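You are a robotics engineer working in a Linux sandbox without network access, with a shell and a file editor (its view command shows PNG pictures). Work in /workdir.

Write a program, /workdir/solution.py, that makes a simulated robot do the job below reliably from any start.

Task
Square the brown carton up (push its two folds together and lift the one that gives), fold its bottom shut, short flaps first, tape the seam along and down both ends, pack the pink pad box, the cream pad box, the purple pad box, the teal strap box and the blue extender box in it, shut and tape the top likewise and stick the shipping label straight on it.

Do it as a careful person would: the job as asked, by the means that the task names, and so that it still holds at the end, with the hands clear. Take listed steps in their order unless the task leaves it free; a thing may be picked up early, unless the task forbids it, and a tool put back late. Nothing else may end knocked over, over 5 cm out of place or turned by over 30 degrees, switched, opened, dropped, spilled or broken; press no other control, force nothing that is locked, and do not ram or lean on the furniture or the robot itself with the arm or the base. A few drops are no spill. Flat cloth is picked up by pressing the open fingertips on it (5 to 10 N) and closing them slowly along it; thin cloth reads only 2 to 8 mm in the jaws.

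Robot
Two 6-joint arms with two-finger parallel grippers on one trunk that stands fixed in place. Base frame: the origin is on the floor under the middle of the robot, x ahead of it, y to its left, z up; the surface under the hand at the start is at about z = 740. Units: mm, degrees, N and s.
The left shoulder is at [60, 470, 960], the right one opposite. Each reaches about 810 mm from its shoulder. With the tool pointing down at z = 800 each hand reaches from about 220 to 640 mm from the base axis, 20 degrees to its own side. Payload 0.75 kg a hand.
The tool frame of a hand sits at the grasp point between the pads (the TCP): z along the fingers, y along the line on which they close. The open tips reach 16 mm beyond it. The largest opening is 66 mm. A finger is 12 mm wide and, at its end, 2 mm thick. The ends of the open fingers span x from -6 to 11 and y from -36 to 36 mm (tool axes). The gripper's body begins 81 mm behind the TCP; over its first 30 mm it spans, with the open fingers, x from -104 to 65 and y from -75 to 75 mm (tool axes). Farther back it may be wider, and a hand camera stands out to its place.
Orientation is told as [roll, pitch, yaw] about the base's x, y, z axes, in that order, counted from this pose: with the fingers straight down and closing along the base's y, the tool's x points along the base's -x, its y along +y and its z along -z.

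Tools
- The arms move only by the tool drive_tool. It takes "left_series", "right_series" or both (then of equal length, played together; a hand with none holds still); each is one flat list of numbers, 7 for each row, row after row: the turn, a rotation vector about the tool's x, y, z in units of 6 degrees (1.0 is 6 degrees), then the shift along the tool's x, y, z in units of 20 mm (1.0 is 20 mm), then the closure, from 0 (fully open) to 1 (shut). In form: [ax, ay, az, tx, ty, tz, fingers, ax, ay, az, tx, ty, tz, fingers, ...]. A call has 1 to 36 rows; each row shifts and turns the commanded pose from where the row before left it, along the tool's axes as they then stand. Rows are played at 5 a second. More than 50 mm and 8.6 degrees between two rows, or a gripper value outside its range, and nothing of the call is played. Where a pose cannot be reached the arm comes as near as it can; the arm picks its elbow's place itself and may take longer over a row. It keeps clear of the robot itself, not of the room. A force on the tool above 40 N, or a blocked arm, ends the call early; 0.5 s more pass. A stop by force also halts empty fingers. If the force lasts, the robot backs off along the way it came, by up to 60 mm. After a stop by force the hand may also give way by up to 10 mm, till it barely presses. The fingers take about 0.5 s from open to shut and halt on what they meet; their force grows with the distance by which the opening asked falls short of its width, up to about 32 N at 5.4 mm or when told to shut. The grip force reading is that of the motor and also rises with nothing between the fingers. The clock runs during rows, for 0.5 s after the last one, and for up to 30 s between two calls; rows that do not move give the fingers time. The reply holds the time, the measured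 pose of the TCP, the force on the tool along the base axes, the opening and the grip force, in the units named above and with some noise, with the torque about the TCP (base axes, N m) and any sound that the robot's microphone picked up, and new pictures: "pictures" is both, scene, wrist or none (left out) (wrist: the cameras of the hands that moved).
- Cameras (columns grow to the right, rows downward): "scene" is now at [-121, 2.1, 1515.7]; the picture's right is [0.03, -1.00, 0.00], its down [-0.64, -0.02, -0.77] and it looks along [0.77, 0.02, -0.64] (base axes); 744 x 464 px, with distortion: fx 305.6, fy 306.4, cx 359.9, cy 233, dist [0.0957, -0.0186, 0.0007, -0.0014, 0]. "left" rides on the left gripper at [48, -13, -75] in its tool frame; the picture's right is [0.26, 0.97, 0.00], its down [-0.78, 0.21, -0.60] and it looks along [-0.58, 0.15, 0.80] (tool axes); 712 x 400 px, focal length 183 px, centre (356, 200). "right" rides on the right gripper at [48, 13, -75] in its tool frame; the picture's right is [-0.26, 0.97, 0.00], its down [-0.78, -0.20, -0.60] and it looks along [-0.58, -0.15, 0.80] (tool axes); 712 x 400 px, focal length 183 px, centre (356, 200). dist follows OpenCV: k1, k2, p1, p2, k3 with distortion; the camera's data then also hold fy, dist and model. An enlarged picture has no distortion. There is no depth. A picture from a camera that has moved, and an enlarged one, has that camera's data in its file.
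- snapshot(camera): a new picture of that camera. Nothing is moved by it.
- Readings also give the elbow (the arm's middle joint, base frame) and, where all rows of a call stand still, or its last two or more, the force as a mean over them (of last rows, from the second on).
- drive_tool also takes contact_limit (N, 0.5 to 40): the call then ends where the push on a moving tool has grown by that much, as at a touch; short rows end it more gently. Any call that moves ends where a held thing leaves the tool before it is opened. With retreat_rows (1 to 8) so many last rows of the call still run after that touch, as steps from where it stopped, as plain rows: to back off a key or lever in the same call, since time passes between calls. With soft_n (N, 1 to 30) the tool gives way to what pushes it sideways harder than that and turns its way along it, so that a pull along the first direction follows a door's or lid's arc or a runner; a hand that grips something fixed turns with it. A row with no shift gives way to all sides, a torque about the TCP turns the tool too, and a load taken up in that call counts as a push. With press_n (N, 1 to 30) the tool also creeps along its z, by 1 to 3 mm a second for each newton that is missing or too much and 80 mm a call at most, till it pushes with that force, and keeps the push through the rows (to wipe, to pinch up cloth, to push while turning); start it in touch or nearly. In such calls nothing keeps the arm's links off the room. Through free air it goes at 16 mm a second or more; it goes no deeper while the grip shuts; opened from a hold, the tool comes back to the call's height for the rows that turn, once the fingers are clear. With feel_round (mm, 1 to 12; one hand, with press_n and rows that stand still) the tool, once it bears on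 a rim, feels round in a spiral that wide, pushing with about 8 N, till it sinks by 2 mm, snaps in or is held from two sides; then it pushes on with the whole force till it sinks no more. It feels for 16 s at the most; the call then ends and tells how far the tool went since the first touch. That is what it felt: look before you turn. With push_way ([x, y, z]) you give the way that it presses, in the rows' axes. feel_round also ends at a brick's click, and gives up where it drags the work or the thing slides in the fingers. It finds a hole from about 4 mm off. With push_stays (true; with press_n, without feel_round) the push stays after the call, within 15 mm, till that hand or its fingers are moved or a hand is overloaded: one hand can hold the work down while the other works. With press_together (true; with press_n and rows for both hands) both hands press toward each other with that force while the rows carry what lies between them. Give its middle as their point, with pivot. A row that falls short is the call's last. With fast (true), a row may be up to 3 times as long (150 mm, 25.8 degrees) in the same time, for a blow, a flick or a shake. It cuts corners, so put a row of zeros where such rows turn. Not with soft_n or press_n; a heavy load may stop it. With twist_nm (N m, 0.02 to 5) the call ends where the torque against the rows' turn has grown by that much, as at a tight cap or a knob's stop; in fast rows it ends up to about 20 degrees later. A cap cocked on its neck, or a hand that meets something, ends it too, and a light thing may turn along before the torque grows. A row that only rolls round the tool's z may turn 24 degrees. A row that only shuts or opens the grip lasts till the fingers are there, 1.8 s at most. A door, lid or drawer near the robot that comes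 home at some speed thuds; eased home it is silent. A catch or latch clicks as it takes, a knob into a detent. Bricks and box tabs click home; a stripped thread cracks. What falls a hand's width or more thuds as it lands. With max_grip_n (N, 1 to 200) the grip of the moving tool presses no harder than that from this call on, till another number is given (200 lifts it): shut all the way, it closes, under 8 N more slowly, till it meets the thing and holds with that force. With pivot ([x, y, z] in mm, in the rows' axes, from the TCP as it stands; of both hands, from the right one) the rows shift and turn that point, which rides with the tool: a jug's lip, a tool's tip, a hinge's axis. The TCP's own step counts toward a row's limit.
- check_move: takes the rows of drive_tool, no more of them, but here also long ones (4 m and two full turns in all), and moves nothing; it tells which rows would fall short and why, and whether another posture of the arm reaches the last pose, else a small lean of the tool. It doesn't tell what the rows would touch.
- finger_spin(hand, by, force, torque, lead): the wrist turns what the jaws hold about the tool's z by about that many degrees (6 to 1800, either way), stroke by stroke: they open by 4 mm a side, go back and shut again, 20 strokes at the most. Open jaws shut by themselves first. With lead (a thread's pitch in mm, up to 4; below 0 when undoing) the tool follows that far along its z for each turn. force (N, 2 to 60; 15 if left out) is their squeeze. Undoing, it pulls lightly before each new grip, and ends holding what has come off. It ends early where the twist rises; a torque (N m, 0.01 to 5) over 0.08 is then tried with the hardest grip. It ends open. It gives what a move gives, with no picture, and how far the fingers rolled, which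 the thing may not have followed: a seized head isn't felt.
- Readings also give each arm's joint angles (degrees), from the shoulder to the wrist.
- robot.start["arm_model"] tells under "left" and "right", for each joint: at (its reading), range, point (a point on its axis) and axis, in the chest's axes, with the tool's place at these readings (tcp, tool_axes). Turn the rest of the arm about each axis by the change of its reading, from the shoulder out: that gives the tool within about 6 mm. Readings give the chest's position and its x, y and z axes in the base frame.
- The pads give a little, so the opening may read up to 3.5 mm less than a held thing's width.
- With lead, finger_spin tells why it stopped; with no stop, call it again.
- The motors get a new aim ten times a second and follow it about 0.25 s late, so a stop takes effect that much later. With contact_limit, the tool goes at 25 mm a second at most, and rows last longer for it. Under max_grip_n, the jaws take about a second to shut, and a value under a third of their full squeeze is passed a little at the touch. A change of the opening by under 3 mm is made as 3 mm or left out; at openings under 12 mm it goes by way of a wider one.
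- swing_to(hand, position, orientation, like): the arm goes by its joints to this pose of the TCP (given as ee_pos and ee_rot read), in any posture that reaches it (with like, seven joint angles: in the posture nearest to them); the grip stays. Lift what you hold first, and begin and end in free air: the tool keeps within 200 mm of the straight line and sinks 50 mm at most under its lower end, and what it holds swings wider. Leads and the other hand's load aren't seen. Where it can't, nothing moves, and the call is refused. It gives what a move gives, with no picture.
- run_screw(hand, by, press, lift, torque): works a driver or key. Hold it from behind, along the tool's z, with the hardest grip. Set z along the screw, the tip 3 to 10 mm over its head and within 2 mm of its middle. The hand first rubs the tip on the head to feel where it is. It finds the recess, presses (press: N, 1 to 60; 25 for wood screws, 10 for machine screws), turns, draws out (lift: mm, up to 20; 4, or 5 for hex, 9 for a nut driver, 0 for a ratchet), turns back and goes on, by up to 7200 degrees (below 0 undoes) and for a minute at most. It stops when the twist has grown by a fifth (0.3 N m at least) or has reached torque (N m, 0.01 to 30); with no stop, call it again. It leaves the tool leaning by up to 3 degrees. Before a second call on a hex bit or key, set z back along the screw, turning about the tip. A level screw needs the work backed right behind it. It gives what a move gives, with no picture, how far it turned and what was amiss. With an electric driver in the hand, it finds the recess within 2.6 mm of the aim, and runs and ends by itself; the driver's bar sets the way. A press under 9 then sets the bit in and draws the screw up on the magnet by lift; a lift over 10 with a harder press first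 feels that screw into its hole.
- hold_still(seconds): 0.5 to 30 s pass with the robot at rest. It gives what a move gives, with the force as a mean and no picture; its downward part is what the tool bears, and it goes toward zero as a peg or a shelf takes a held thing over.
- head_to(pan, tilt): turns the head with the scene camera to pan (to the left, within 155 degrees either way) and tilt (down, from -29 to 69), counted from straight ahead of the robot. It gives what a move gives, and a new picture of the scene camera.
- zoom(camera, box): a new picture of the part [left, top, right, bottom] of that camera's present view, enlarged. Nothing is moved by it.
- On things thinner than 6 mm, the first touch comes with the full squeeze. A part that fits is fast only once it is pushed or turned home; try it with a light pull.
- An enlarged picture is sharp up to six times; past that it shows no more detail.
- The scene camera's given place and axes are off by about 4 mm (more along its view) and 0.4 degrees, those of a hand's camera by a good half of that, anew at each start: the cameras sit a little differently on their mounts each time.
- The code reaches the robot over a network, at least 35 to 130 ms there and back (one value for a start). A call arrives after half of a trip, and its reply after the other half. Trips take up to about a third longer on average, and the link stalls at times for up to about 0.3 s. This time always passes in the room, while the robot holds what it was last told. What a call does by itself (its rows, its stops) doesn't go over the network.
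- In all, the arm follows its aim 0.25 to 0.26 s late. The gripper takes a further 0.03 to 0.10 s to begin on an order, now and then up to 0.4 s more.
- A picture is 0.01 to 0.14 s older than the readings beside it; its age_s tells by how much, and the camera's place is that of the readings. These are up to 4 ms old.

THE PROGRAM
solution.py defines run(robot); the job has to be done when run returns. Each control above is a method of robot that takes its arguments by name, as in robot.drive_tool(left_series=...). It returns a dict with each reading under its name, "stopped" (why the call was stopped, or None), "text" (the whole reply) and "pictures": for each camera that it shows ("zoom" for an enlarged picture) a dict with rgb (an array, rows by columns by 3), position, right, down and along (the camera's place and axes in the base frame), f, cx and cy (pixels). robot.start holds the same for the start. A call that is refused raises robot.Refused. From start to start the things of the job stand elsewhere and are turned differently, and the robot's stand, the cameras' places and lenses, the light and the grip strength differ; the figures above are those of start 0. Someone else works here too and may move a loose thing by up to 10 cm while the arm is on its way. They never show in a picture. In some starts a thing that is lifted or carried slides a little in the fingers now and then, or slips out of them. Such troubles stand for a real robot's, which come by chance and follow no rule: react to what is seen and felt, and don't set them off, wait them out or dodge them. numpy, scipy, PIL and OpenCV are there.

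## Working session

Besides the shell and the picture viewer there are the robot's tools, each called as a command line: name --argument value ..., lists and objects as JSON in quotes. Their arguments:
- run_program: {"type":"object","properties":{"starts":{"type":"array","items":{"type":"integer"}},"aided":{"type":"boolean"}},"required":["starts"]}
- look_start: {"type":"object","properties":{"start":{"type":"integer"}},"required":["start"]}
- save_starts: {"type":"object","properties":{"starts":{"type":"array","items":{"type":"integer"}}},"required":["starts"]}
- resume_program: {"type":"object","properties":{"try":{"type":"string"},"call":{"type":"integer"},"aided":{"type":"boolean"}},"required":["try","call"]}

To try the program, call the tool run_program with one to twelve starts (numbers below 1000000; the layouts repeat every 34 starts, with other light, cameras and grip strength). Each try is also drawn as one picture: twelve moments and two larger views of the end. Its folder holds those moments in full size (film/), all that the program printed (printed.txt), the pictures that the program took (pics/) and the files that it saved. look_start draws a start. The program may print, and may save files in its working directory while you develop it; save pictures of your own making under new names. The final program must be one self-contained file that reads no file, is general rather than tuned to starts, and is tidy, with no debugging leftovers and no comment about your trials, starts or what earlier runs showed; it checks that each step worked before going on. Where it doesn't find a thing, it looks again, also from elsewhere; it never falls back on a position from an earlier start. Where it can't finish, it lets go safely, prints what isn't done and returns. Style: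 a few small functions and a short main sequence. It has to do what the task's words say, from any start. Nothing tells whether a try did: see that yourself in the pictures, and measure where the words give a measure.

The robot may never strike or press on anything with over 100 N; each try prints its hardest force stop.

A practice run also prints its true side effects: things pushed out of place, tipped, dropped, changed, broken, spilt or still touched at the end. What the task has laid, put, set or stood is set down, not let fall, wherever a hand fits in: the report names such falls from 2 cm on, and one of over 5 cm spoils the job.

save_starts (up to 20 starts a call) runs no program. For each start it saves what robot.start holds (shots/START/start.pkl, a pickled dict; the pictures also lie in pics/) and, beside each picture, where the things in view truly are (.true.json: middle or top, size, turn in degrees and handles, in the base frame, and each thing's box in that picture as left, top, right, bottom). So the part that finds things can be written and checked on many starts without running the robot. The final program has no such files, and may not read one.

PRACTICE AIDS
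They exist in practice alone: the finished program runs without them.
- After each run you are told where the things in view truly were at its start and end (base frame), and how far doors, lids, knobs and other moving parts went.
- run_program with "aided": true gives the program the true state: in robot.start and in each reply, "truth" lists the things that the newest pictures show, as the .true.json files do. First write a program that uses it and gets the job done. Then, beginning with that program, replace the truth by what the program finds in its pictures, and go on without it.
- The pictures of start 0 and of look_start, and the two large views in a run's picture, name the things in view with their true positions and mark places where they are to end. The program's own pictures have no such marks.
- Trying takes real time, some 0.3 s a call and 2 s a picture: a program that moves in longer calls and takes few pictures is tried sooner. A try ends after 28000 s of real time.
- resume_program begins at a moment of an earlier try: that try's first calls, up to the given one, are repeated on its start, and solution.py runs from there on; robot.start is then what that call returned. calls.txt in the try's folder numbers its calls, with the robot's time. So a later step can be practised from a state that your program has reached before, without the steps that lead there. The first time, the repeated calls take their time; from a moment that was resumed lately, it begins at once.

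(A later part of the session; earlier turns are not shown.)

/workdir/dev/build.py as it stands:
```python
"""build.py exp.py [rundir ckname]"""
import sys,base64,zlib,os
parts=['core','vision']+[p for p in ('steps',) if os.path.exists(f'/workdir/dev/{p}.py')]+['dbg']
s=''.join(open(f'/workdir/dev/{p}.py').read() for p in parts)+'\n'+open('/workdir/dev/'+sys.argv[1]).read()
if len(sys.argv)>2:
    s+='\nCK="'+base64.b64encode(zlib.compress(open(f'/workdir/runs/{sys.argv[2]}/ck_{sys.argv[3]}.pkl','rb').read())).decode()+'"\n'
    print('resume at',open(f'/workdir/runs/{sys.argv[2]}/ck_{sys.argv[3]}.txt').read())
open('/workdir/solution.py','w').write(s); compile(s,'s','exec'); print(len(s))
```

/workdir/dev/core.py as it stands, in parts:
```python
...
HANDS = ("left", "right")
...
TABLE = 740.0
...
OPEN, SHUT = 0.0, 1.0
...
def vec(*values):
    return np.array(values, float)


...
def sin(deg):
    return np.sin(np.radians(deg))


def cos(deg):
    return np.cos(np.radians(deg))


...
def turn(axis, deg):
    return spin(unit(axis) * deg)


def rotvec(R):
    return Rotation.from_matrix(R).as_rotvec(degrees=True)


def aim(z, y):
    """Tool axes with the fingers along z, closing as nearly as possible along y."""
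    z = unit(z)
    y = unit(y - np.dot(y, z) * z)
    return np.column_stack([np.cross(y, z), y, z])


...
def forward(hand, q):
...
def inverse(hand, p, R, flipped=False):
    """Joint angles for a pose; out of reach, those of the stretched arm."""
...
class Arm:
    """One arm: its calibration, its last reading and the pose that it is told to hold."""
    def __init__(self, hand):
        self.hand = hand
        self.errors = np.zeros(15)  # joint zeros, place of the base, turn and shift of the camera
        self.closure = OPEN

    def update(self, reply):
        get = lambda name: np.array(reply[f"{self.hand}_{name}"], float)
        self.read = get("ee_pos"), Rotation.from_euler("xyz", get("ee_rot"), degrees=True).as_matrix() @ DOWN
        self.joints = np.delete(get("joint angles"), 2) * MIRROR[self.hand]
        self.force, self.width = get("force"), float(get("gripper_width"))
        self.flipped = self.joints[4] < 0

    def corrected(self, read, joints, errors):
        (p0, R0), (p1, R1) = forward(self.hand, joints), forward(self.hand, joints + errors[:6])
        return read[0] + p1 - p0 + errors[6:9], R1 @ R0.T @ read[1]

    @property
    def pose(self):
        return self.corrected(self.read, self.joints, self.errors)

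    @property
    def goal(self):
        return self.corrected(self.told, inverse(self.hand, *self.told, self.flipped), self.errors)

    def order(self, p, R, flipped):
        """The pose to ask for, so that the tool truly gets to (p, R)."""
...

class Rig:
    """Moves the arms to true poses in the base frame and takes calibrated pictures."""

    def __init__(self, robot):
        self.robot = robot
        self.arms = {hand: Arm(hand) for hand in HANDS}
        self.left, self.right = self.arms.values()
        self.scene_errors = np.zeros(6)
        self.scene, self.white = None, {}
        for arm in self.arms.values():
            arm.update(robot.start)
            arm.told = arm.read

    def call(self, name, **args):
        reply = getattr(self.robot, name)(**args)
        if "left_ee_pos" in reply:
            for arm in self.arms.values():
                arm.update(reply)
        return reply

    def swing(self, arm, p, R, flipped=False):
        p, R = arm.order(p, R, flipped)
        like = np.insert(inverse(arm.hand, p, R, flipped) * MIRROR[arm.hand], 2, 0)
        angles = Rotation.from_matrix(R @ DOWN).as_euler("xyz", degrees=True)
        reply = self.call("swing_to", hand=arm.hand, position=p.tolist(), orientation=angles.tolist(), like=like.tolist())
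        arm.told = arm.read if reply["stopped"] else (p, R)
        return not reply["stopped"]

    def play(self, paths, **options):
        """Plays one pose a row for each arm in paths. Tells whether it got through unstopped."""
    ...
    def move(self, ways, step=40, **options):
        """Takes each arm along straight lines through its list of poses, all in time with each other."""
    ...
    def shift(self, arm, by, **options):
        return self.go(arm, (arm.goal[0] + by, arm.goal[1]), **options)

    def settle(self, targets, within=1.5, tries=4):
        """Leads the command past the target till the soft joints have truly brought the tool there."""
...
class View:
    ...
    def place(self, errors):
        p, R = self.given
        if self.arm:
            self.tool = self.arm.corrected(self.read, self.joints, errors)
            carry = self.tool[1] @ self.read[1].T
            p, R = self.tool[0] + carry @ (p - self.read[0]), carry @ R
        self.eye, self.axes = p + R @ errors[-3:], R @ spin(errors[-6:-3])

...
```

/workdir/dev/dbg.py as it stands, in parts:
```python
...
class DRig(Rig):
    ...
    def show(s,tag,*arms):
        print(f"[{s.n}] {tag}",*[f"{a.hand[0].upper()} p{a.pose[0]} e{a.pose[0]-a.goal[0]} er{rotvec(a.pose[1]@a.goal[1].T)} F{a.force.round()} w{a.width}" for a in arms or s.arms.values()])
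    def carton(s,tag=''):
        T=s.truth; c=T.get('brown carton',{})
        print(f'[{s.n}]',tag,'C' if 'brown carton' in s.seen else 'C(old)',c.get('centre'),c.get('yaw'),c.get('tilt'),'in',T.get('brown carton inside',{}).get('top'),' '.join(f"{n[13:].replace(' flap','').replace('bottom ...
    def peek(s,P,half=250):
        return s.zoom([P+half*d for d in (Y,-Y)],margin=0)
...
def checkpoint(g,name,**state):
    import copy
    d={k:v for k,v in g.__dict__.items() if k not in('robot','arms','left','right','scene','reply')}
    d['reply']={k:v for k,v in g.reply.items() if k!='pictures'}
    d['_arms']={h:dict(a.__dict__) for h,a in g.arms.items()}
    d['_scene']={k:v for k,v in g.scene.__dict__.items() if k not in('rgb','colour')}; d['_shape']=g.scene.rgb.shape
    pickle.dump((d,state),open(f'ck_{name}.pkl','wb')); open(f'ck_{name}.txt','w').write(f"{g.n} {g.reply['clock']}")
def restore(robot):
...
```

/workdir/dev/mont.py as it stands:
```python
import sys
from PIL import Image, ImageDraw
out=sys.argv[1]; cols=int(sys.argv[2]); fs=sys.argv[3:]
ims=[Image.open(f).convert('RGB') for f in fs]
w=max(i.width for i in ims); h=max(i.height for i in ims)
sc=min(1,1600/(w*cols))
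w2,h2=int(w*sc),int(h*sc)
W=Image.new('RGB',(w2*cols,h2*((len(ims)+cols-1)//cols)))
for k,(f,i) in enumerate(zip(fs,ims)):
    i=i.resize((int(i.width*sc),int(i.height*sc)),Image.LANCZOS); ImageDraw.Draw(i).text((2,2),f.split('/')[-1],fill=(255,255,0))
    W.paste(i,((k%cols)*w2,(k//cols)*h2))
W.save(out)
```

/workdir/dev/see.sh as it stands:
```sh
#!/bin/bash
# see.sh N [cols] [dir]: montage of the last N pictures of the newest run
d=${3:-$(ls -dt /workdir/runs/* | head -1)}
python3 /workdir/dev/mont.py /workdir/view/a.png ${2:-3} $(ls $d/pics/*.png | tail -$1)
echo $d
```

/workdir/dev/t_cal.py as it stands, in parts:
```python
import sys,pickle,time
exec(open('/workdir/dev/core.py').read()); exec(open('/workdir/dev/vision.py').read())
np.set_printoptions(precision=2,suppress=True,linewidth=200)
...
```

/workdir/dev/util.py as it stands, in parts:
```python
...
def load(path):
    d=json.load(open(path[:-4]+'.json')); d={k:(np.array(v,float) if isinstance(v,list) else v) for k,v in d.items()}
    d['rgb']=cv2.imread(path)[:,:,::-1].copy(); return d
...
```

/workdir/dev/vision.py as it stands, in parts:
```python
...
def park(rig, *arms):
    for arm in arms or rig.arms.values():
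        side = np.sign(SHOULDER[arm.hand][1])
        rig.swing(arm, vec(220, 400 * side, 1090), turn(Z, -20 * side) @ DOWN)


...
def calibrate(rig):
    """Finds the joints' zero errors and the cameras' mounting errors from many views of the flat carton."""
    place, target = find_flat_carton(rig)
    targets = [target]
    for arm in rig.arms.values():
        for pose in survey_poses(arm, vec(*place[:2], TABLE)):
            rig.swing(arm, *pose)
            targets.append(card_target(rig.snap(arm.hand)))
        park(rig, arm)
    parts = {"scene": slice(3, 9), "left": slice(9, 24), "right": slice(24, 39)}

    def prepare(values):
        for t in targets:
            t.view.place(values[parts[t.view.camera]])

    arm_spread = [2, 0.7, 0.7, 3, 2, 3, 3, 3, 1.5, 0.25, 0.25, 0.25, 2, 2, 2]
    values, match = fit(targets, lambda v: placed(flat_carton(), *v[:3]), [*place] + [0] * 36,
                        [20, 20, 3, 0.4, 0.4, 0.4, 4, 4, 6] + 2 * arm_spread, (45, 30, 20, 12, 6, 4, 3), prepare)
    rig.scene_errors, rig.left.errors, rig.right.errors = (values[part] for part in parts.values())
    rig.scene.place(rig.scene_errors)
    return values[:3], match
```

run_program --starts '[6,3]' --aided true

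```text
start 6: the program ran to its end; ended at 137 s after 72 calls; force stops 0; side effects: none; picture: runs/011_start6/film.png
truly, at the start (base frame, mm): brown carton middle [420.0, -65.0, 742.0], turned -90.0 degrees; pink pad box middle [493.0, 284.0, 767.0], turned 3.0 degrees; brown carton inside top [375.0, -65.0, 828.0], turned -90.0 degrees; cream pad box middle [348.0, 282.0, 767.0], turned -2.0 degrees; purple pad box middle [538.0, 198.0, 767.0], turned 1.0 degrees; teal strap box middle [415.0, 197.0, 764.0], turned 4.0 degrees; blue extender box middle [303.0, 196.0, 764.0], turned -3.0 degrees; shipping label middle [654.0, -275.0, 815.0], turned -90.0 degrees; goods board middle [423.0, 240.0, 744.0], turned -89.0 degrees; brown carton left bottom flap middle [330.0, -30.0, 749.0], turned to 0.0 degrees (shut 90.0, open 0.0); brown carton front bottom flap middle [326.0, -65.0, 742.0], turned to 0.0 degrees (shut 90.0, open 0.0); brown carton left wall middle [420.0, -30.0, 749.0], turned to 2.0 degrees (shut 90.0, open 0.0); brown carton back bottom flap middle [326.0, -235.0, 752.0], turned to 0.0 degrees (shut 90.0, open 0.0); brown carton back wall middle [420.0, -235.0, 752.0], turned to 178.0 degrees (shut 90.0, open 0.0); brown carton left top flap middle [510.0, -30.0, 749.0], turned to 0.0 degrees (shut 90.0, open 0.0); brown carton front top flap middle [514.0, -65.0, 742.0], turned to 0.0 degrees (shut 90.0, open 0.0)
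truly, at the end (base frame, mm): brown carton middle [420.0, -65.0, 742.0], turned -90.0 degrees; pink pad box middle [493.0, 284.0, 767.0], turned 3.0 degrees; brown carton inside top [375.0, -65.0, 828.0], turned -90.0 degrees; cream pad box middle [348.0, 282.0, 767.0], turned -2.0 degrees; purple pad box middle [538.0, 198.0, 767.0], turned 1.0 degrees; teal strap box middle [415.0, 197.0, 764.0], turned 4.0 degrees; blue extender box middle [303.0, 196.0, 764.0], turned -3.0 degrees; shipping label middle [654.0, -275.0, 815.0], turned -90.0 degrees; brown carton back bottom flap middle [326.0, -235.0, 752.0], turned to 0.0 degrees (shut 90.0, open 0.0); brown carton back wall middle [420.0, -235.0, 752.0], turned to 178.0 degrees (shut 90.0, open 0.0); brown carton front bottom flap middle [326.0, -65.0, 742.0], turned to 0.0 degrees (shut 90.0, open 0.0); goods board middle [423.0, 240.0, 744.0], turned -89.0 degrees; brown carton left bottom flap middle [330.0, -30.0, 749.0], turned to 0.0 degrees (shut 90.0, open 0.0); brown carton back top flap middle [514.0, -235.0, 752.0], turned to 0.0 degrees (shut 90.0, open 0.0); red tape gun middle [440.0, -455.0, 769.0], turned 10.0 degrees; brown carton left wall middle [420.0, -30.0, 749.0], turned to 2.0 degrees (shut 90.0, open 0.0)
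truly, parts that move: brown carton left bottom flap turns from 90 (shut) to 0 (open) degrees: 0 at the start, 0 to 0 on the way, 0 at the end; brown carton front bottom flap turns from 90 (shut) to 0 (open) degrees: 0 at the start, 0 to 0 on the way, 0 at the end; brown carton left wall turns from 90 (shut) to 0 (open) degrees: 2 at the start, 2 to 2 on the way, 2 at the end; brown carton back bottom flap turns from 90 (shut) to 0 (open) degrees: 0 at the start, 0 to 0 on the way, 0 at the end; brown carton back wall turns from 90 (shut) to 0 (open) degrees: 178 at the start, 178 to 178 on the way, 178 at the end; brown carton left top flap turns from 90 (shut) to 0 (open) degrees: 0 at the start, 0 to 0 on the way, 0 at the end; brown carton front top flap turns from 90 (shut) to 0 (open) degrees: 0 at the start, 0 to 0 on the way, 0 at the end; brown carton back top flap turns from 90 (shut) to 0 (open) degrees: 0 at the start, 0 to 0 on the way, 0 at the end

start 3: the program ran to its end; ended at 137 s after 72 calls; force stops 0; side effects: none; picture: runs/011_start3/film.png
truly, at the start (base frame, mm): brown carton middle [474.0, -86.0, 742.0], turned -83.0 degrees; pink pad box middle [565.0, 223.0, 767.0], turned 2.0 degrees; brown carton inside top [430.0, -92.0, 828.0], turned -83.0 degrees; cream pad box middle [420.0, 223.0, 767.0], turned -3.0 degrees; purple pad box middle [610.0, 137.0, 767.0], turned 0.0 degrees; teal strap box middle [487.0, 137.0, 764.0], turned 3.0 degrees; blue extender box middle [375.0, 137.0, 764.0], turned -4.0 degrees; shipping label middle [682.0, -334.0, 815.0], turned -95.0 degrees; brown carton front bottom flap middle [381.0, -98.0, 742.0], turned to 0.0 degrees (shut 90.0, open 0.0); brown carton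 left bottom flap middle [380.0, -63.0, 749.0], turned to 0.0 degrees (shut 90.0, open 0.0); goods board middle [495.0, 180.0, 744.0], turned -90.0 degrees; brown carton back bottom flap middle [403.0, -267.0, 752.0], turned to 0.0 degrees (shut 90.0, open 0.0); brown carton left wall middle [470.0, -51.0, 749.0], turned to 2.0 degrees (shut 90.0, open 0.0); brown carton back wall middle [496.0, -255.0, 752.0], turned to 178.0 degrees (shut 90.0, open 0.0); brown carton left top flap middle [559.0, -40.0, 749.0], turned to 0.0 degrees (shut 90.0, open 0.0); brown carton front top flap middle [567.0, -74.0, 742.0], turned to 0.0 degrees (shut 90.0, open 0.0)
truly, at the end (base frame, mm): brown carton middle [474.0, -86.0, 742.0], turned -83.0 degrees; pink pad box middle [565.0, 223.0, 767.0], turned 2.0 degrees; brown carton inside top [430.0, -92.0, 828.0], turned -83.0 degrees; cream pad box middle [420.0, 223.0, 767.0], turned -3.0 degrees; purple pad box middle [610.0, 137.0, 767.0], turned 0.0 degrees; teal strap box middle [487.0, 137.0, 764.0], turned 3.0 degrees; blue extender box middle [375.0, 137.0, 764.0], turned -4.0 degrees; shipping label middle [682.0, -334.0, 815.0], turned -95.0 degrees; brown carton back bottom flap middle [403.0, -267.0, 752.0], turned to 0.0 degrees (shut 90.0, open 0.0); goods board middle [495.0, 180.0, 744.0], turned -90.0 degrees; brown carton front bottom flap middle [381.0, -98.0, 742.0], turned to 0.0 degrees (shut 90.0, open 0.0); brown carton left bottom flap middle [380.0, -63.0, 749.0], turned to 0.0 degrees (shut 90.0, open 0.0); brown carton back wall middle [496.0, -255.0, 752.0], turned to 178.0 degrees (shut 90.0, open 0.0); pink sleep shorts middle [689.0, 410.0, 772.0], its own corners (two of the hem, then the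 upper outer ends) [[729.0, 458.0, 741.0], [619.0, 439.0, 741.0], [602.0, 461.0, 765.0], [732.0, 501.0, 745.0]], the middle of its top edge [604.0, 418.0, 785.0], 19% lying open; brown carton left wall middle [470.0, -51.0, 749.0], turned to 2.0 degrees (shut 90.0, open 0.0); brown carton left top flap middle [559.0, -40.0, 749.0], turned to 0.0 degrees (shut 90.0, open 0.0)
truly, parts that move: brown carton front bottom flap turns from 90 (shut) to 0 (open) degrees: 0 at the start, 0 to 0 on the way, 0 at the end; brown carton left bottom flap turns from 90 (shut) to 0 (open) degrees: 0 at the start, 0 to 0 on the way, 0 at the end; brown carton back bottom flap turns from 90 (shut) to 0 (open) degrees: 0 at the start, 0 to 0 on the way, 0 at the end; brown carton left wall turns from 90 (shut) to 0 (open) degrees: 2 at the start, 2 to 2 on the way, 2 at the end; brown carton back wall turns from 90 (shut) to 0 (open) degrees: 178 at the start, 178 to 178 on the way, 178 at the end; brown carton left top flap turns from 90 (shut) to 0 (open) degrees: 0 at the start, 0 to 0 on the way, 0 at the end; brown carton front top flap turns from 90 (shut) to 0 (open) degrees: 0 at the start, 0 to 0 on the way, 0 at the end; brown carton back top flap turns from 90 (shut) to 0 (open) degrees: 0 at the start, 0 to 0 on the way, 0 at the end
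```

```bash
cd /workdir; cat > dev/t_fr.py <<'EOF'
import sys,pickle
exec(open('/workdir/dev/core.py').read())
np.set_printoptions(precision=2,suppress=True,linewidth=200)
def jac(h,q):
    p,R=forward(h,q); J=[]
    for d in np.eye(6)*.01:
        p1,R1=forward(h,q+d); J.append(np.r_[(p1-p)/1000,np.radians(rotvec(R1@R.T))]/np.radians(.01))
    return np.array(J)
for d in sys.argv[1:]:
  data=pickle.load(open(d+'/fr.pkl','rb'))
  for h in HANDS:
    D=[x for x in data if x[0]==h]; E=np.array([x[2]-x[1][-1] for x in D]); T=np.array([jac(h,x[2])@np.r_[x[3],x[4]] for x in D])
    G=np.array([(jac(h,x[2])@np.r_[0,0,1,0,0,0])*0+np.array([(forward(h,x[2]+dd)[0]-100*forward(h,x[2]+dd)[1][:,2]-forward(h,x[2])[0]+100*forward(h,x[2])[1][:,2])[2] for dd in np.eye(6)*.01])/np.radians(.01)/1000 for x in D])
    print(d,h)
    for j in range(6):
        k=np.polyfit(E[:,j],T[:,j],1); best=None
        for f in np.arange(0.05,2,.05):
            y=D[0][1][0,j]; S=[]
            for x in D:
                for c in x[1][:,j]: y=np.clip(y,c-f,c+f)
                S.append(y-c)
            A=np.c_[np.ones(len(D)),G[:,j]]; r=E[:,j]-S; co=np.linalg.lstsq(A,r,rcond=None)[0]; s=(r-A@co).std()
            if best is None or s<best[0]: best=(s,f,*co)
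        print('  ',j,'Nm/deg,b',k,'res',(T[:,j]-np.polyval(k,E[:,j])).std().round(2),'E std',E[:,j].std().round(2),'res,f,bias,grav',np.array(best))
EOF
python3 dev/t_fr.py runs/011_start6 runs/011_start3
```

```text
runs/011_start6 left
   0 Nm/deg,b [-1.17 -0.28] res 2.29 E std 0.27 res,f,bias,grav [ 1.80e-01  2.00e-01 -1.20e-01  4.27e+10]
   1 Nm/deg,b [0.32 0.2 ] res 1.16 E std 1.16 res,f,bias,grav [ 0.33  1.15  0.04 -2.37]
   2 Nm/deg,b [ 3.38 -1.84] res 2.17 E std 0.88 res,f,bias,grav [0.51 0.7  0.65 0.34]
   3 Nm/deg,b [0.15 0.06] res 0.79 E std 0.29 res,f,bias,grav [ 0.14  0.25  0.09 -3.17]
   4 Nm/deg,b [-2.28 -0.51] res 2.92 E std 0.41 res,f,bias,grav [ 0.26  0.3  -0.08 -3.26]
   5 Nm/deg,b [ 0.03 -0.  ] res 0.03 E std 0.37 res,f,bias,grav [ 2.91e-01  2.00e-01 -9.65e-02 -7.44e+10]
runs/011_start6 right
   0 Nm/deg,b [-0.18  0.07] res 0.86 E std 0.31 res,f,bias,grav [ 2.14e-01  2.50e-01 -6.08e-02  6.90e+10]
   1 Nm/deg,b [ 0.52 -0.2 ] res 0.79 E std 0.82 res,f,bias,grav [ 0.23  0.85 -0.25 -3.5 ]
   2 Nm/deg,b [ 4.22 -1.14] res 1.39 E std 0.52 res,f,bias,grav [0.23 0.45 0.49 0.65]
   3 Nm/deg,b [ 0.45 -0.05] res 0.51 E std 0.25 res,f,bias,grav [ 0.16  0.15  0.02 -4.16]
   4 Nm/deg,b [-0.22  0.19] res 1.61 E std 0.32 res,f,bias,grav [ 0.22  0.2   0.11 -3.58]
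   5 Nm/deg,b [ 0.02 -0.  ] res 0.04 E std 0.36 res,f,bias,grav [ 2.52e-01  2.50e-01  8.27e-02 -3.80e+10]
runs/011_start3 left
   0 Nm/deg,b [-1.49 -0.34] res 2.28 E std 0.26 res,f,bias,grav [ 1.62e-01  2.00e-01 -1.31e-01  3.04e+09]
   1 Nm/deg,b [0.48 0.03] res 1.1 E std 1.14 res,f,bias,grav [ 0.31  1.1   0.09 -2.39]
   2 Nm/deg,b [ 3.82 -1.93] res 2.31 E std 0.72 res,f,bias,grav [ 0.43  0.6   0.36 -0.53]
   3 Nm/deg,b [ 0.29 -0.01] res 0.77 E std 0.3 res,f,bias,grav [ 0.15  0.25  0.13 -2.77]
   4 Nm/deg,b [-1.37 -0.35] res 3.03 E std 0.38 res,f,bias,grav [ 0.28  0.25 -0.11 -0.92]
   5 Nm/deg,b [0.05 0.01] res 0.04 E std 0.36 res,f,bias,grav [ 2.48e-01  2.50e-01 -6.67e-02  7.01e+09]
runs/011_start3 right
   0 Nm/deg,b [-0.01  0.07] res 1.09 E std 0.27 res,f,bias,grav [ 2.01e-01  2.00e-01 -7.74e-02  4.46e+10]
   1 Nm/deg,b [ 0.54 -0.17] res 0.9 E std 0.87 res,f,bias,grav [ 0.25  0.9   0.07 -2.61]
   2 Nm/deg,b [ 4.89 -1.19] res 1.8 E std 0.59 res,f,bias,grav [0.26 0.55 0.35 0.18]
   3 Nm/deg,b [ 0.19 -0.11] res 0.66 E std 0.3 res,f,bias,grav [ 0.18  0.25 -0.01 -4.36]
   4 Nm/deg,b [-0.39  0.2 ] res 1.95 E std 0.36 res,f,bias,grav [ 0.24  0.25  0.11 -2.97]
   5 Nm/deg,b [ 0.01 -0.  ] res 0.04 E std 0.36 res,f,bias,grav [2.75e-01 2.00e-01 7.97e-02 9.61e+10]
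```

```bash
cd /workdir; cat > dev/t_fr.py <<'EOF'
import sys,pickle
exec(open('/workdir/dev/core.py').read())
np.set_printoptions(precision=2,suppress=True,linewidth=200)
def lever(h,q):
    f=lambda q:(lambda p,R:p[2]-100*R[2,2])(*forward(h,q))
    return np.array([f(q)-f(q+d) for d in np.eye(6)*.01])/np.radians(.01)/1000
for d in sys.argv[1:]:
  data=pickle.load(open(d+'/fr.pkl','rb'))
  for h in HANDS:
    D=[x for x in data if x[0]==h]; E=np.array([x[2]-x[1][-1] for x in D]); G=np.array([lever(h,x[2]) for x in D])
    V=np.array([x[1][-1]-x[1][-3] for x in D]); M=np.array([x[1][-1]-x[1][0] for x in D]); st=np.array([x[5] for x in D])
    print(d,h)
    for j in range(6):
        ok=(np.abs(M[:,j])>3)&(V[:,j]*M[:,j]>0); s=np.sign(V[ok,j])
        A=np.c_[np.ones(ok.sum()),G[ok,j],s,s*np.abs(G[ok,j]),s*np.minimum(np.abs(M[ok,j]),15)/15]; co=np.linalg.lstsq(A,E[ok,j],rcond=1e-5)[0]; r=E[ok,j]-A@co
        print('  ',j,ok.sum(),co,'res',r.std().round(2),'auto',np.corrcoef(r[1:],r[:-1])[0,1].round(2))
EOF
python3 dev/t_fr.py runs/011_start6 runs/011_start3
```

```text
runs/011_start6 left
   0 34 [-0.15 -0.   -0.17  0.   -0.15] res 0.21 auto 0.09
   1 47 [-0.29  3.24 -0.06 -2.34 -0.25] res 0.3 auto -0.01
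   2 55 [ 0.67 -0.31 -0.41 -0.5  -0.33] res 0.52 auto -0.0
   3 32 [ 0.11  2.77 -0.3  -0.12  0.03] res 0.14 auto 0.02
   4 53 [-0.07  3.4  -0.25 -0.6  -0.09] res 0.26 auto 0.02
   5 41 [-0.11 -0.   -0.3   0.    0.01] res 0.31 auto 0.32
runs/011_start6 right
   0 41 [-0.06  0.   -0.1   0.   -0.27] res 0.21 auto 0.4
   1 47 [-0.44  4.18 -0.46 -1.3  -0.09] res 0.21 auto 0.3
   2 57 [ 0.61 -1.07 -0.3  -0.32 -0.18] res 0.24 auto 0.37
   3 41 [-0.02  2.96 -0.18 -0.25 -0.02] res 0.16 auto 0.24
   4 41 [ 0.12  4.21 -0.22  0.03 -0.04] res 0.24 auto 0.04
   5 50 [ 0.12 -0.   -0.08  0.   -0.3 ] res 0.22 auto 0.16
runs/011_start3 left
   0 34 [-0.15 -0.   -0.18  0.   -0.14] res 0.16 auto 0.07
   1 47 [-0.32  3.37 -0.35 -1.93 -0.01] res 0.26 auto -0.05
   2 55 [ 0.38  0.49 -0.6   0.19 -0.11] res 0.42 auto 0.05
   3 32 [ 0.08  3.83 -0.27  0.05 -0.03] res 0.15 auto -0.39
   4 53 [-0.13  0.03 -0.2  -1.03 -0.11] res 0.26 auto 0.16
   5 41 [-0.08 -0.   -0.27  0.   -0.04] res 0.25 auto 0.36
runs/011_start3 right
   0 41 [-0.08  0.   -0.19  0.   -0.  ] res 0.2 auto -0.16
   1 47 [-0.01  3.   -0.48 -1.26 -0.15] res 0.23 auto -0.02
   2 57 [ 0.47 -0.55 -0.31 -0.22 -0.33] res 0.24 auto 0.21
   3 41 [ 0.01  4.18 -0.1  -3.03 -0.1 ] res 0.2 auto 0.12
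   4 41 [ 0.09  2.71 -0.23  1.2  -0.22] res 0.25 auto 0.01
   5 50 [ 0.12  0.   -0.24  0.   -0.02] res 0.28 auto 0.18
```

```bash
cd /workdir; python3 - <<'EOF'
s=open('dev/core.py').read()
a=s.index("    @property\n    def goal"); b=s.index("class Rig:")
s=s[:a]+'''    def rest(self):
        """Takes the measured pose as the commanded one, as the robot does after a stop."""
        self.told, self.goal, self.aimed = self.read, self.pose, self.joints

    def order(self, p, R, flipped):
        """What to ask for, against zero errors, sag and friction, so that the tool truly gets to (p, R)."""
        q = inverse(self.hand, p - self.errors[6:9], R, flipped) - self.errors[:6]
        self.sense = np.clip(self.sense + (q - self.aimed) / 0.15, -1, 1)
        self.goal, self.aimed = (p, R), q
        height = lambda q: (lambda p, R: p[2] - 100 * R[2, 2])(*forward(self.hand, q))
        lever = np.array([height(q) - height(q + d) for d in np.eye(6)]) / np.radians(1000)
        sag = vec(0, 3, 0, 3.3, 3.3, 0) * lever + vec(0, -0.2, 0.5, 0, 0, 0)
        friction = vec(0.2, 0.35 + 1.25 * abs(lever[1]), 0.45, 0.18, 0.2, 0.2)
        return forward(self.hand, q - sag + friction * self.sense)


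'''+s[b:]
s=s.replace("        self.closure = OPEN\n","        self.closure, self.sense = OPEN, np.zeros(6)\n")
s=s.replace("            arm.update(robot.start)\n            arm.told = arm.read","            arm.update(robot.start)\n            arm.rest()")
s=s.replace('''        arm.told = arm.read if reply["stopped"] else (p, R)
''','''        arm.told = p, R
        if reply["stopped"]:
            arm.rest()
''')
s=s.replace("                    arm.told = arm.read\n                return False","                    arm.rest()\n                return False")
open('dev/core.py','w').write(s)
s=open('dev/vision.py').read()
s=s.replace("    rig.scene.place(rig.scene_errors)\n","    rig.scene.place(rig.scene_errors)\n    for arm in rig.arms.values():\n        arm.goal = arm.pose\n")
open('dev/vision.py','w').write(s)
EOF
cat > dev/e5.py <<'EOF'
def tip(p,R): return p-16*R[:,2],R
def run(robot):
    g=DRig(robot); L,Rt=g.left,g.right
    park(g); place,m=calibrate(g); print(place,np.array(m))
    checkpoint(g,'cal',place=place)
    C=vec(*place[:2],TABLE); u=turn(Z,place[2])@X; v=np.cross(Z,u)
    RL=aim(-Z+0.45*u,v); RR=aim(-Z-0.25*u,-v)
    g.move({L:[tip(C-218*u+200*Z,RL),tip(C-218*u+20*Z,RL)],Rt:[tip(C+220*u+200*Z,RR),tip(C+220*u+20*Z,RR)]}); g.show('above')
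    g.move({L:[tip(C-215*u+0*Z,RL)],Rt:[tip(C+218*u+8*Z,RR)]},step=10)
    g.settle({Rt:tip(C+218*u+7*Z,RR)}); g.show('down')
    g.shift(Rt,-22*u,step=4); g.show('push'); g.carton()
    p0=Rt.goal[0]
    for a0,a1 in ((0,10),(10,25),(25,45),(45,70),(70,90)):
        g.play({Rt:[(p0+168*(cos(a)-1)*u+168*sin(a)*Z,Rt.goal[1]) for a in np.arange(a0+2.5,a1+.1,2.5)]}); g.show(a1,Rt); g.carton()
        if a1 in(10,45,70,90): g.peek(C+60*Z,300)
    g.shift(Rt,60*u); g.carton('released'); g.peek(C+60*Z,300)
    g.call('hold_still',seconds=10); g.carton('later')
EOF
python3 dev/build.py e5.py
```

```text
25550
```

run_program --starts '[6]' --aided true

```text
start 6: the program ran to its end; ended at 57 s after 40 calls; force stops 2, the hardest at 40 N; side effects: none; picture: runs/012_start6/film.png
truly, at the start (base frame, mm): brown carton middle [420.0, -65.0, 742.0], turned -90.0 degrees; pink pad box middle [493.0, 284.0, 767.0], turned 3.0 degrees; brown carton inside top [375.0, -65.0, 828.0], turned -90.0 degrees; cream pad box middle [348.0, 282.0, 767.0], turned -2.0 degrees; purple pad box middle [538.0, 198.0, 767.0], turned 1.0 degrees; teal strap box middle [415.0, 197.0, 764.0], turned 4.0 degrees; blue extender box middle [303.0, 196.0, 764.0], turned -3.0 degrees; shipping label middle [654.0, -275.0, 815.0], turned -90.0 degrees; goods board middle [423.0, 240.0, 744.0], turned -89.0 degrees; brown carton left bottom flap middle [330.0, -30.0, 749.0], turned to 0.0 degrees (shut 90.0, open 0.0); brown carton front bottom flap middle [326.0, -65.0, 742.0], turned to 0.0 degrees (shut 90.0, open 0.0); brown carton left wall middle [420.0, -30.0, 749.0], turned to 2.0 degrees (shut 90.0, open 0.0); brown carton back bottom flap middle [326.0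, -235.0, 752.0], turned to 0.0 degrees (shut 90.0, open 0.0); brown carton back wall middle [420.0, -235.0, 752.0], turned to 178.0 degrees (shut 90.0, open 0.0); brown carton left top flap middle [510.0, -30.0, 749.0], turned to 0.0 degrees (shut 90.0, open 0.0); brown carton front top flap middle [514.0, -65.0, 742.0], turned to 0.0 degrees (shut 90.0, open 0.0)
truly, at the end (base frame, mm): brown carton middle [438.0, -48.0, 742.0], turned -88.0 degrees; pink pad box middle [493.0, 284.0, 767.0], turned 3.0 degrees; brown carton inside top [393.0, -49.0, 829.0], turned -88.0 degrees; cream pad box middle [348.0, 282.0, 767.0], turned -2.0 degrees; purple pad box middle [538.0, 198.0, 767.0], turned 1.0 degrees; teal strap box middle [415.0, 197.0, 764.0], turned 4.0 degrees; blue extender box middle [303.0, 196.0, 764.0], turned -3.0 degrees; shipping label middle [654.0, -275.0, 815.0], turned -90.0 degrees; brown carton left wall middle [437.0, -13.0, 749.0], turned to 2.0 degrees (shut 90.0, open 0.0); brown carton left bottom flap middle [347.0, -16.0, 748.0], turned to 0.3 degrees (shut 90.0, open 0.0); brown carton left top flap middle [527.0, -10.0, 748.0], turned to 0.3 degrees (shut 90.0, open 0.0); goods board middle [423.0, 240.0, 744.0], turned -89.0 degrees; brown carton front bottom flap middle [344.0, -51.0, 742.0], turned to 0.0 degrees (shut 90.0, open 0.0); brown carton front top flap middle [532.0, -45.0, 742.0], turned to -0.1 degrees (shut 90.0, open 0.0); red tape gun middle [439.0, -471.0, 769.0], turned 7.0 degrees; brown carton right wall middle [444.0, -253.0, 745.0], turned to 2.0 degrees (shut 90.0, open 0.0)
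truly, parts that move: brown carton left bottom flap turns from 90 (shut) to 0 (open) degrees: 0 at the start, 0 to 0.3 on the way, 0.3 at the end; brown carton front bottom flap turns from 90 (shut) to 0 (open) degrees: 0 at the start, 0 to 0 on the way, 0 at the end; brown carton left wall turns from 90 (shut) to 0 (open) degrees: 2 at the start, 2 to 2 on the way, 2 at the end; brown carton back bottom flap turns from 90 (shut) to 0 (open) degrees: 0 at the start, 0 to 0 on the way, 0 at the end; brown carton back wall turns from 90 (shut) to 0 (open) degrees: 178 at the start, 178 to 178 on the way, 178 at the end; brown carton left top flap turns from 90 (shut) to 0 (open) degrees: 0 at the start, 0 to 0.3 on the way, 0.3 at the end; brown carton front top flap turns from 90 (shut) to 0 (open) degrees: 0 at the start, -0.1 to 0.2 on the way, -0.1 at the end; brown carton back top flap turns from 90 (shut) to 0 (open) degrees: 0 at the start, 0 to 0 on the way, 0 at the end
[ 424.7 -150.9  -90. ] [1.  1.  1.  1.  0.9 0.9 0.9 1.  0.9]
[23] above L p[424.3  69.4 777.6] e[-0.5 -4.2  3. ] er[-0.2 -0.3 -0.3] F[ 3. -3.  4.] w66.0 R p[ 426.3 -372.1  776.5] e[1.7 2.7 0.9] er[ 0.2 -0.1  0.1] F[1. 1. 6.] w66.0
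[27] down L p[425.8  68.5 758.9] e[ 0.9 -2.1  4.3] er[-0.1 -0.3 -0.4] F[-9. 10.  9.] w66.0 R p[ 424.9 -373.4  762.2] e[1.1 1.2 0.8] er[-0.  -0.3 -0.1] F[-2.  1.  6.] w66.0
[28] push L p[427.8  69.4 758.9] e[ 3.  -1.2  4.4] er[-0.2 -0.3 -0.1] F[-8. 12.  7.] w66.0 R p[ 428.3 -356.   760.9] e[ 4.5 -3.4 -0.4] er[-0.3 -0.6 -0.1] F[-9. -8.  4.] w66.0
[28]  C [425.0, -57.0, 742.0] -90.0 0 in [380.0, -57.0, 829.0] back.t=0 back.wall=178 front.b=0 left.b=0 left.t=0 left.wall=2 right.b=-0
[29] 10 R p[ 427.7 -354.7  791.1] e[ 3.9 -4.6  0.5] er[-0.2 -0.4 -0. ] F[ 3. -4. -9.] w66.0
[29]  C [425.0, -57.0, 751.0] -91.0 4 in [380.0, -51.0, 838.0] back.t=0 back.wall=178 front.b=0 left.b=0 left.t=0 left.wall=2 right.b=-0
[31] 25 R p[ 428.9 -349.1  831.8] e[  5.  -12.2  -0.6] er[-0.9 -0.3 -0.1] F[ -0. -12.  -8.] w66.0
[31]  C [425.0, -56.0, 763.0] -90.0 10 in [381.0, -41.0, 849.0] back.t=0 back.wall=178 front.b=0 left.b=0 left.t=0 left.wall=2 right.b=-0
[32] 45 R p[ 432.7 -335.3  882.1] e[  8.9 -31.8   1.9] er[-2.5 -1.3  0.3] F[ -1. -29.   0.] w66.0
[32]  C [427.0, -51.0, 778.0] -90.0 17 in [382.0, -26.0, 861.0] back.t=0 back.wall=178 front.b=0 front.t=0 left.b=0 left.t=0 left.wall=2 right.b=-0
  ! 34 ['stopped in row 6 (right hand): the force on the tool passed its limit at 40 N (the readings are from after the stop); the commanded pose is now the me']
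[34] 70 R p[ 441.4 -328.5  904.4] e[0. 0. 0.] er[0. 0. 0.] F[4. 1. 2.] w66.0
[34]  C [430.0, -49.0, 785.0] -89.0 20 in [385.0, -20.0, 866.0] back.t=0 back.wall=178 front.b=0 front.t=0 left.b=0 left.t=0 left.wall=2 right.b=-0
  ! 36 ['stopped in row 4 (right hand): the force on the tool passed its limit at 40 N (the readings are from after the stop); the commanded pose is now the me']
[36] 90 R p[ 453.5 -314.8  918.7] e[0. 0. 0.] er[0. 0. 0.] F[10.  2.  1.] w66.0
[36]  C [439.0, -38.0, 788.0] -88.0 22 in [393.0, -7.0, 869.0] back.wall=178 front.b=-0 front.t=0 left.b=0 left.t=0 left.wall=2 right.b=-0
[38] released C [438.0, -48.0, 742.0] -88.0 0 in [393.0, -49.0, 829.0] back.wall=178 front.b=0 front.t=-0 left.b=0 left.t=0 left.wall=2
[40] later C [438.0, -48.0, 742.0] -88.0 0 in [393.0, -49.0, 829.0] back.wall=178 front.b=0 front.t=-0 left.b=0 left.t=0 left.wall=2
```

```bash
cd /workdir; dev/see.sh 5; head -8 $(ls -dt /workdir/runs/* | head -1)/printed.txt
```

```text
/workdir/runs/012_start6
[ 424.7 -150.9  -90. ] [1.  1.  1.  1.  0.9 0.9 0.9 1.  0.9]
[23] above L p[424.3  69.4 777.6] e[-0.5 -4.2  3. ] er[-0.2 -0.3 -0.3] F[ 3. -3.  4.] w66.0 R p[ 426.3 -372.1  776.5] e[1.7 2.7 0.9] er[ 0.2 -0.1  0.1] F[1. 1. 6.] w66.0
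[27] down L p[425.8  68.5 758.9] e[ 0.9 -2.1  4.3] er[-0.1 -0.3 -0.4] F[-9. 10.  9.] w66.0 R p[ 424.9 -373.4  762.2] e[1.1 1.2 0.8] er[-0.  -0.3 -0.1] F[-2.  1.  6.] w66.0
[28] push L p[427.8  69.4 758.9] e[ 3.  -1.2  4.4] er[-0.2 -0.3 -0.1] F[-8. 12.  7.] w66.0 R p[ 428.3 -356.   760.9] e[ 4.5 -3.4 -0.4] er[-0.3 -0.6 -0.1] F[-9. -8.  4.] w66.0
[28]  C [425.0, -57.0, 742.0] -90.0 0 in [380.0, -57.0, 829.0] back.t=0 back.wall=178 front.b=0 left.b=0 left.t=0 left.wall=2 right.b=-0
[29] 10 R p[ 427.7 -354.7  791.1] e[ 3.9 -4.6  0.5] er[-0.2 -0.4 -0. ] F[ 3. -4. -9.] w66.0
[29]  C [425.0, -57.0, 751.0] -91.0 4 in [380.0, -51.0, 838.0] back.t=0 back.wall=178 front.b=0 left.b=0 left.t=0 left.wall=2 right.b=-0
[31] 25 R p[ 428.9 -349.1  831.8] e[  5.  -12.2  -0.6] er[-0.9 -0.3 -0.1] F[ -0. -12.  -8.] w66.0
```

View /workdir/view/a.png

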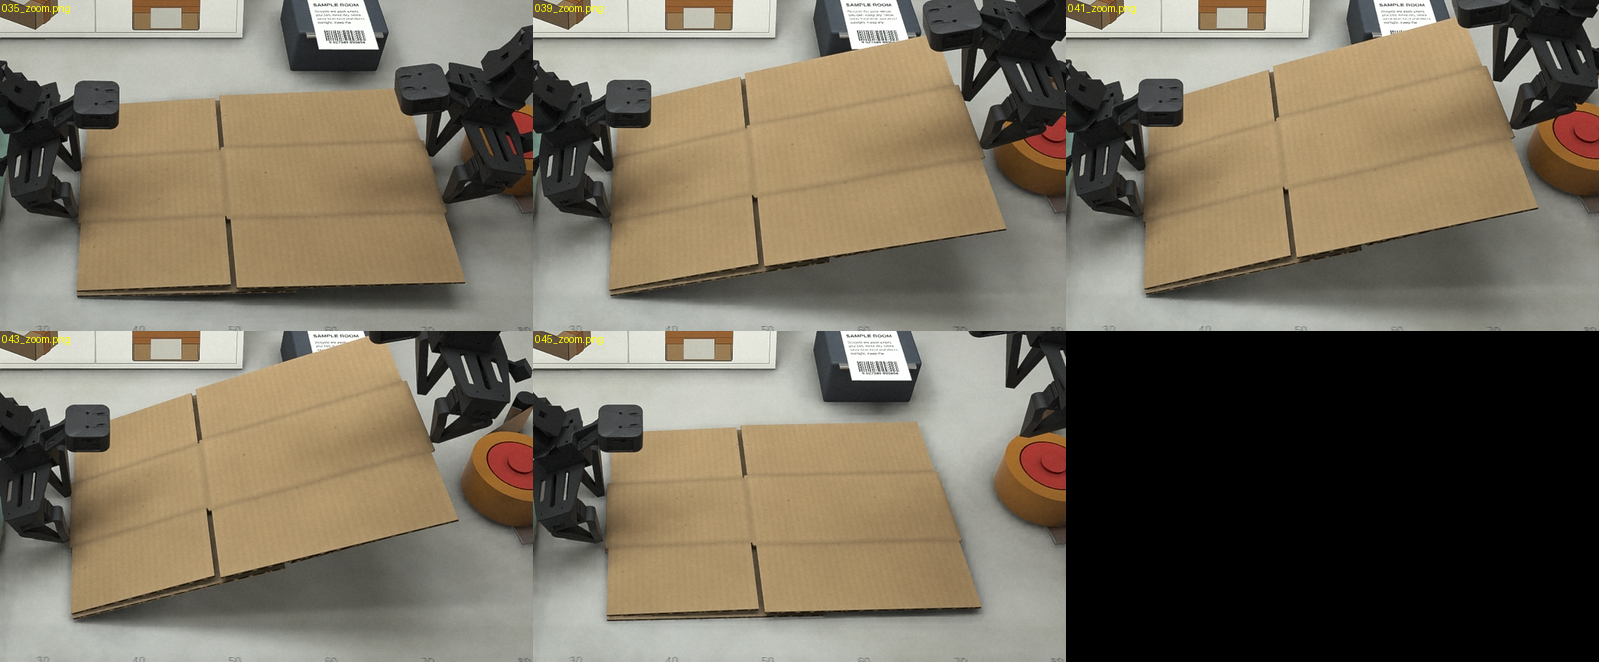

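```bash
cd /workdir
cat > dev/e7.py <<'EOF'
def tip(p,R): return p-16*R[:,2],R
def ang(g):
    T=g.truth; return [T[n]['now'] for n in g.seen if n.endswith('wall')][:1], T['brown carton']['centre'], T['brown carton']['tilt']
def run(robot):
    g,st=restore(robot); L,Rt=g.left,g.right; place=st['place']
    C=vec(*place[:2],TABLE); u=turn(Z,place[2])@X; v=np.cross(Z,u)
    first=True
    for tl,tr,zr in ((18,10,6),(30,25,7),(5,0,6)):
        RL=aim(-cos(tl)*Z+sin(tl)*u,v); RR=aim(-cos(tr)*Z-sin(tr)*u,-v)
        if first:
            g.move({L:[tip(C-218*u+200*Z,RL),tip(C-218*u+20*Z,RL)],Rt:[(*tip(C+218*u-25*v+200*Z,RR),SHUT),tip(C+218*u-25*v+20*Z,RR)]}); g.peek(C,300)
        else:
            c=g.truth['brown carton']; C=vec(*c['centre'][:2],TABLE)+85*u+vec(4,0,0)
            g.move({L:[tip(C-218*u+20*Z,RL)],Rt:[tip(C+218*u-25*v+20*Z,RR)]})
        first=False
        g.move({L:[tip(C-213*u-3*Z,RL)],Rt:[tip(C+216*u-25*v+zr*Z,RR)]},step=10)
        g.settle({Rt:tip(C+216*u-25*v+zr*Z,RR)}); g.show('down')
        g.shift(Rt,-14*u,step=4)
        for k in range(4):
            ok=g.move({Rt:[(Rt.goal[0]-7*u,Rt.goal[1])],L:[(L.goal[0]+4*u,L.goal[1])]},step=3); print(Rt.pose[0],Rt.force,L.force,ang(g))
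            if not ok: break
        for k in range(2):
            g.shift(Rt,6*Z,step=3); print('up',Rt.pose[0],Rt.force,ang(g))
        g.peek(C+200*u,100)
        g.shift(Rt,-12*Z,step=3)
        g.move({Rt:[(Rt.pose[0]+12*u+4*Z,Rt.goal[1])],L:[(L.pose[0]-5*u+10*Z,L.goal[1])]},step=6); print(ang(g))
EOF
python3 dev/build.py e7.py 012_start6 cal
```

```text
resume at 22 24.9
30891
```

resume_program --try "012_start6" --call 22 --aided true

```text
start 6: the program ran to its end; ended at 73 s after 42 calls; force stops 2, the hardest at 40 N; side effects: none; picture: runs/013_start6/film.png
truly, at the start (base frame, mm): brown carton middle [420.0, -65.0, 742.0], turned -90.0 degrees; pink pad box middle [493.0, 284.0, 767.0], turned 3.0 degrees; brown carton inside top [375.0, -65.0, 828.0], turned -90.0 degrees; cream pad box middle [348.0, 282.0, 767.0], turned -2.0 degrees; purple pad box middle [538.0, 198.0, 767.0], turned 1.0 degrees; teal strap box middle [415.0, 197.0, 764.0], turned 4.0 degrees; blue extender box middle [303.0, 196.0, 764.0], turned -3.0 degrees; shipping label middle [654.0, -275.0, 815.0], turned -90.0 degrees; goods board middle [423.0, 240.0, 744.0], turned -89.0 degrees; brown carton left bottom flap middle [330.0, -30.0, 749.0], turned to 0.0 degrees (shut 90.0, open 0.0); brown carton front bottom flap middle [326.0, -65.0, 742.0], turned to 0.0 degrees (shut 90.0, open 0.0); brown carton left wall middle [420.0, -30.0, 749.0], turned to 2.0 degrees (shut 90.0, open 0.0); brown carton back bottom flap middle [326.0, -235.0, 752.0], turned to 0.0 degrees (shut 90.0, open 0.0); brown carton back wall middle [420.0, -235.0, 752.0], turned to 178.0 degrees (shut 90.0, open 0.0); brown carton left top flap middle [510.0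, -30.0, 749.0], turned to 0.0 degrees (shut 90.0, open 0.0); brown carton front top flap middle [514.0, -65.0, 742.0], turned to 0.0 degrees (shut 90.0, open 0.0)
truly, at the end (base frame, mm): brown carton middle [441.0, -14.0, 742.0], turned -91.0 degrees; pink pad box middle [493.0, 284.0, 767.0], turned 3.0 degrees; brown carton inside top [397.0, -13.0, 828.0], turned -91.0 degrees; cream pad box middle [348.0, 282.0, 767.0], turned -2.0 degrees; purple pad box middle [538.0, 198.0, 767.0], turned 1.0 degrees; teal strap box middle [415.0, 197.0, 764.0], turned 4.0 degrees; blue extender box middle [303.0, 196.0, 764.0], turned -3.0 degrees; shipping label middle [654.0, -275.0, 815.0], turned -90.0 degrees; brown carton left wall middle [442.0, 21.0, 749.0], turned to 2.0 degrees (shut 90.0, open 0.0); brown carton right wall middle [436.0, -219.0, 745.0], turned to 2.0 degrees (shut 90.0, open 0.0); brown carton left top flap middle [532.0, 19.0, 749.0], turned to 0.0 degrees (shut 90.0, open 0.0); brown carton left bottom flap middle [352.0, 24.0, 749.0], turned to 0.0 degrees (shut 90.0, open 0.0); brown carton right bottom flap middle [347.0, -216.0, 745.0], turned to 0.0 degrees (shut 90.0, open 0.0); brown carton front top flap middle [535.0, -16.0, 742.0], turned to 0.0 degrees (shut 90.0, open 0.0); brown carton front bottom flap middle [348.0, -11.0, 742.0], turned to 0.1 degrees (shut 90.0, open 0.0); brown carton back wall middle [437.0, -183.0, 752.0], turned to 178.0 degrees (shut 90.0, open 0.0)
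truly, parts that move: brown carton left bottom flap turns from 90 (shut) to 0 (open) degrees: 0 at the start, 0 to 0 on the way, 0 at the end; brown carton front bottom flap turns from 90 (shut) to 0 (open) degrees: 0 at the start, 0 to 0.1 on the way, 0.1 at the end; brown carton left wall turns from 90 (shut) to 0 (open) degrees: 2 at the start, 2 to 2 on the way, 2 at the end; brown carton back bottom flap turns from 90 (shut) to 0 (open) degrees: 0 at the start, 0 to 0 on the way, 0 at the end; brown carton back wall turns from 90 (shut) to 0 (open) degrees: 178 at the start, 178 to 178 on the way, 178 at the end; brown carton left top flap turns from 90 (shut) to 0 (open) degrees: 0 at the start, 0 to 0 on the way, 0 at the end; brown carton front top flap turns from 90 (shut) to 0 (open) degrees: 0 at the start, 0 to 0 on the way, 0 at the end; brown carton back top flap turns from 90 (shut) to 0 (open) degrees: 0 at the start, 0 to 0 on the way, 0 at the end
[28] down L p[426.6  65.7 758.5] e[ 1.8 -1.3  6.2] er[-0.2 -0.2 -0.5] F[-11.  15.  12.] w66.0 R p[ 399.7 -370.1  761.2] e[ 0.2  0.1 -1.8] er[-0.   0.2  0.2] F[11.  2. -7.] w0.0
[ 403.5 -357.8  762.4] [-12.7 -13.4   6.5] [-18.2  23.3  12.2] ([2.0], [422.0, -60.0, 742.0], 0)
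[ 404.1 -357.7  762.5] [-11.6 -20.9   7.7] [-19.7  27.4  16.6] ([2.0], [423.0, -59.0, 742.0], 0)
  ! 32 ['stopped in row 3 (left hand): the force on the tool passed its limit at 40 N (the readings are from after the stop); the commanded pose is now the mea']
[ 404.4 -357.7  762.5] [ 3.2  0.5 -0.1] [-1.8  1.7  2.3] ([2.0], [423.0, -59.0, 742.0], 0)
up [ 407.7 -357.2  771.5] [-0.1 -0.3 -8.8] ([2.0], [423.0, -59.0, 742.0], 0)
up [ 407.6 -356.6  778.2] [-2.2  0.5 -9.2] ([2.0], [423.0, -59.0, 742.0], 0)
([2.0], [425.0, -60.0, 742.0], 0)
[41] down L p[433.7  70.9 763.2] e[ 4.6 -5.1 12.4] er[-0.9 -1.3  0.3] F[-9.  9.  6.] w66.0 R p[ 402.9 -367.5  760.9] e[3.4 2.5 5.9] er[ 0.3 -0.8  0. ] F[-9.  1.  5.] w0.0
[ 408.  -354.6  760.7] [ -4.6 -10.4   5.8] [-15.   16.2   7.6] ([2.0], [427.0, -54.0, 742.0], 0)
[ 409.1 -353.8  760.7] [ -6.3 -17.4   9.9] [-15.6  22.1   9.4] ([2.0], [428.0, -53.0, 742.0], 0)
[ 412.  -352.8  760.9] [-12.6 -25.   11.9] [-17.2  29.1  12.9] ([2.0], [431.0, -52.0, 742.0], 0)
  ! 46 ['stopped in row 3 (left hand): the force on the tool passed its limit at 40 N (the readings are from after the stop); the commanded pose is now the mea']
[ 413.1 -352.3  760.6] [ 0.8 -2.1  2.7] [ 3.8 -1.5  2.2] ([2.0], [433.0, -52.0, 742.0], 0)
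up [ 414.6 -352.4  768.9] [-2.2 -1.4 -9.1] ([2.0], [433.0, -52.0, 744.0], 1)
up [ 415.7 -352.1  775.8] [ 1.7  0.3 -8.4] ([2.0], [434.0, -52.0, 746.0], 2)
([2.0], [435.0, -51.0, 742.0], 0)
[54] down L p[443.9  74.  765.8] e[ 4.8 -4.4 12.9] er[-1.1 -1.3  0.2] F[-12.  13.   3.] w66.0 R p[ 414.4 -351.2  762.6] e[7.1 1.6 6.4] er[ 0.5 -1.3 -0.1] F[2. 1. 3.] w0.0
[ 413.  -331.2  762.8] [-9.5 -4.5  3.8] [-13.7  16.    2.9] ([2.0], [439.0, -34.0, 742.0], 0)
[ 413.6 -324.2  763.1] [-9.8 -5.2  2.8] [-15.4  17.    2.9] ([2.0], [440.0, -28.0, 742.0], 0)
[ 414.1 -316.9  762.3] [-9.2 -5.2  3.4] [-14.8  17.7   3.6] ([2.0], [440.0, -20.0, 742.0], 0)
[ 413.8 -310.7  763.2] [-8.7 -5.7  3.5] [-14.2  17.4   3.4] ([2.0], [442.0, -14.0, 742.0], 0)
up [ 412.8 -310.1  767.4] [ 1.8  0.1 -8. ] ([2.0], [442.0, -14.0, 742.0], 0)
up [ 413.2 -309.5  773.1] [-0.3 -1.3 -7.5] ([2.0], [442.0, -14.0, 742.0], 0)
([2.0], [441.0, -14.0, 742.0], 0)
```

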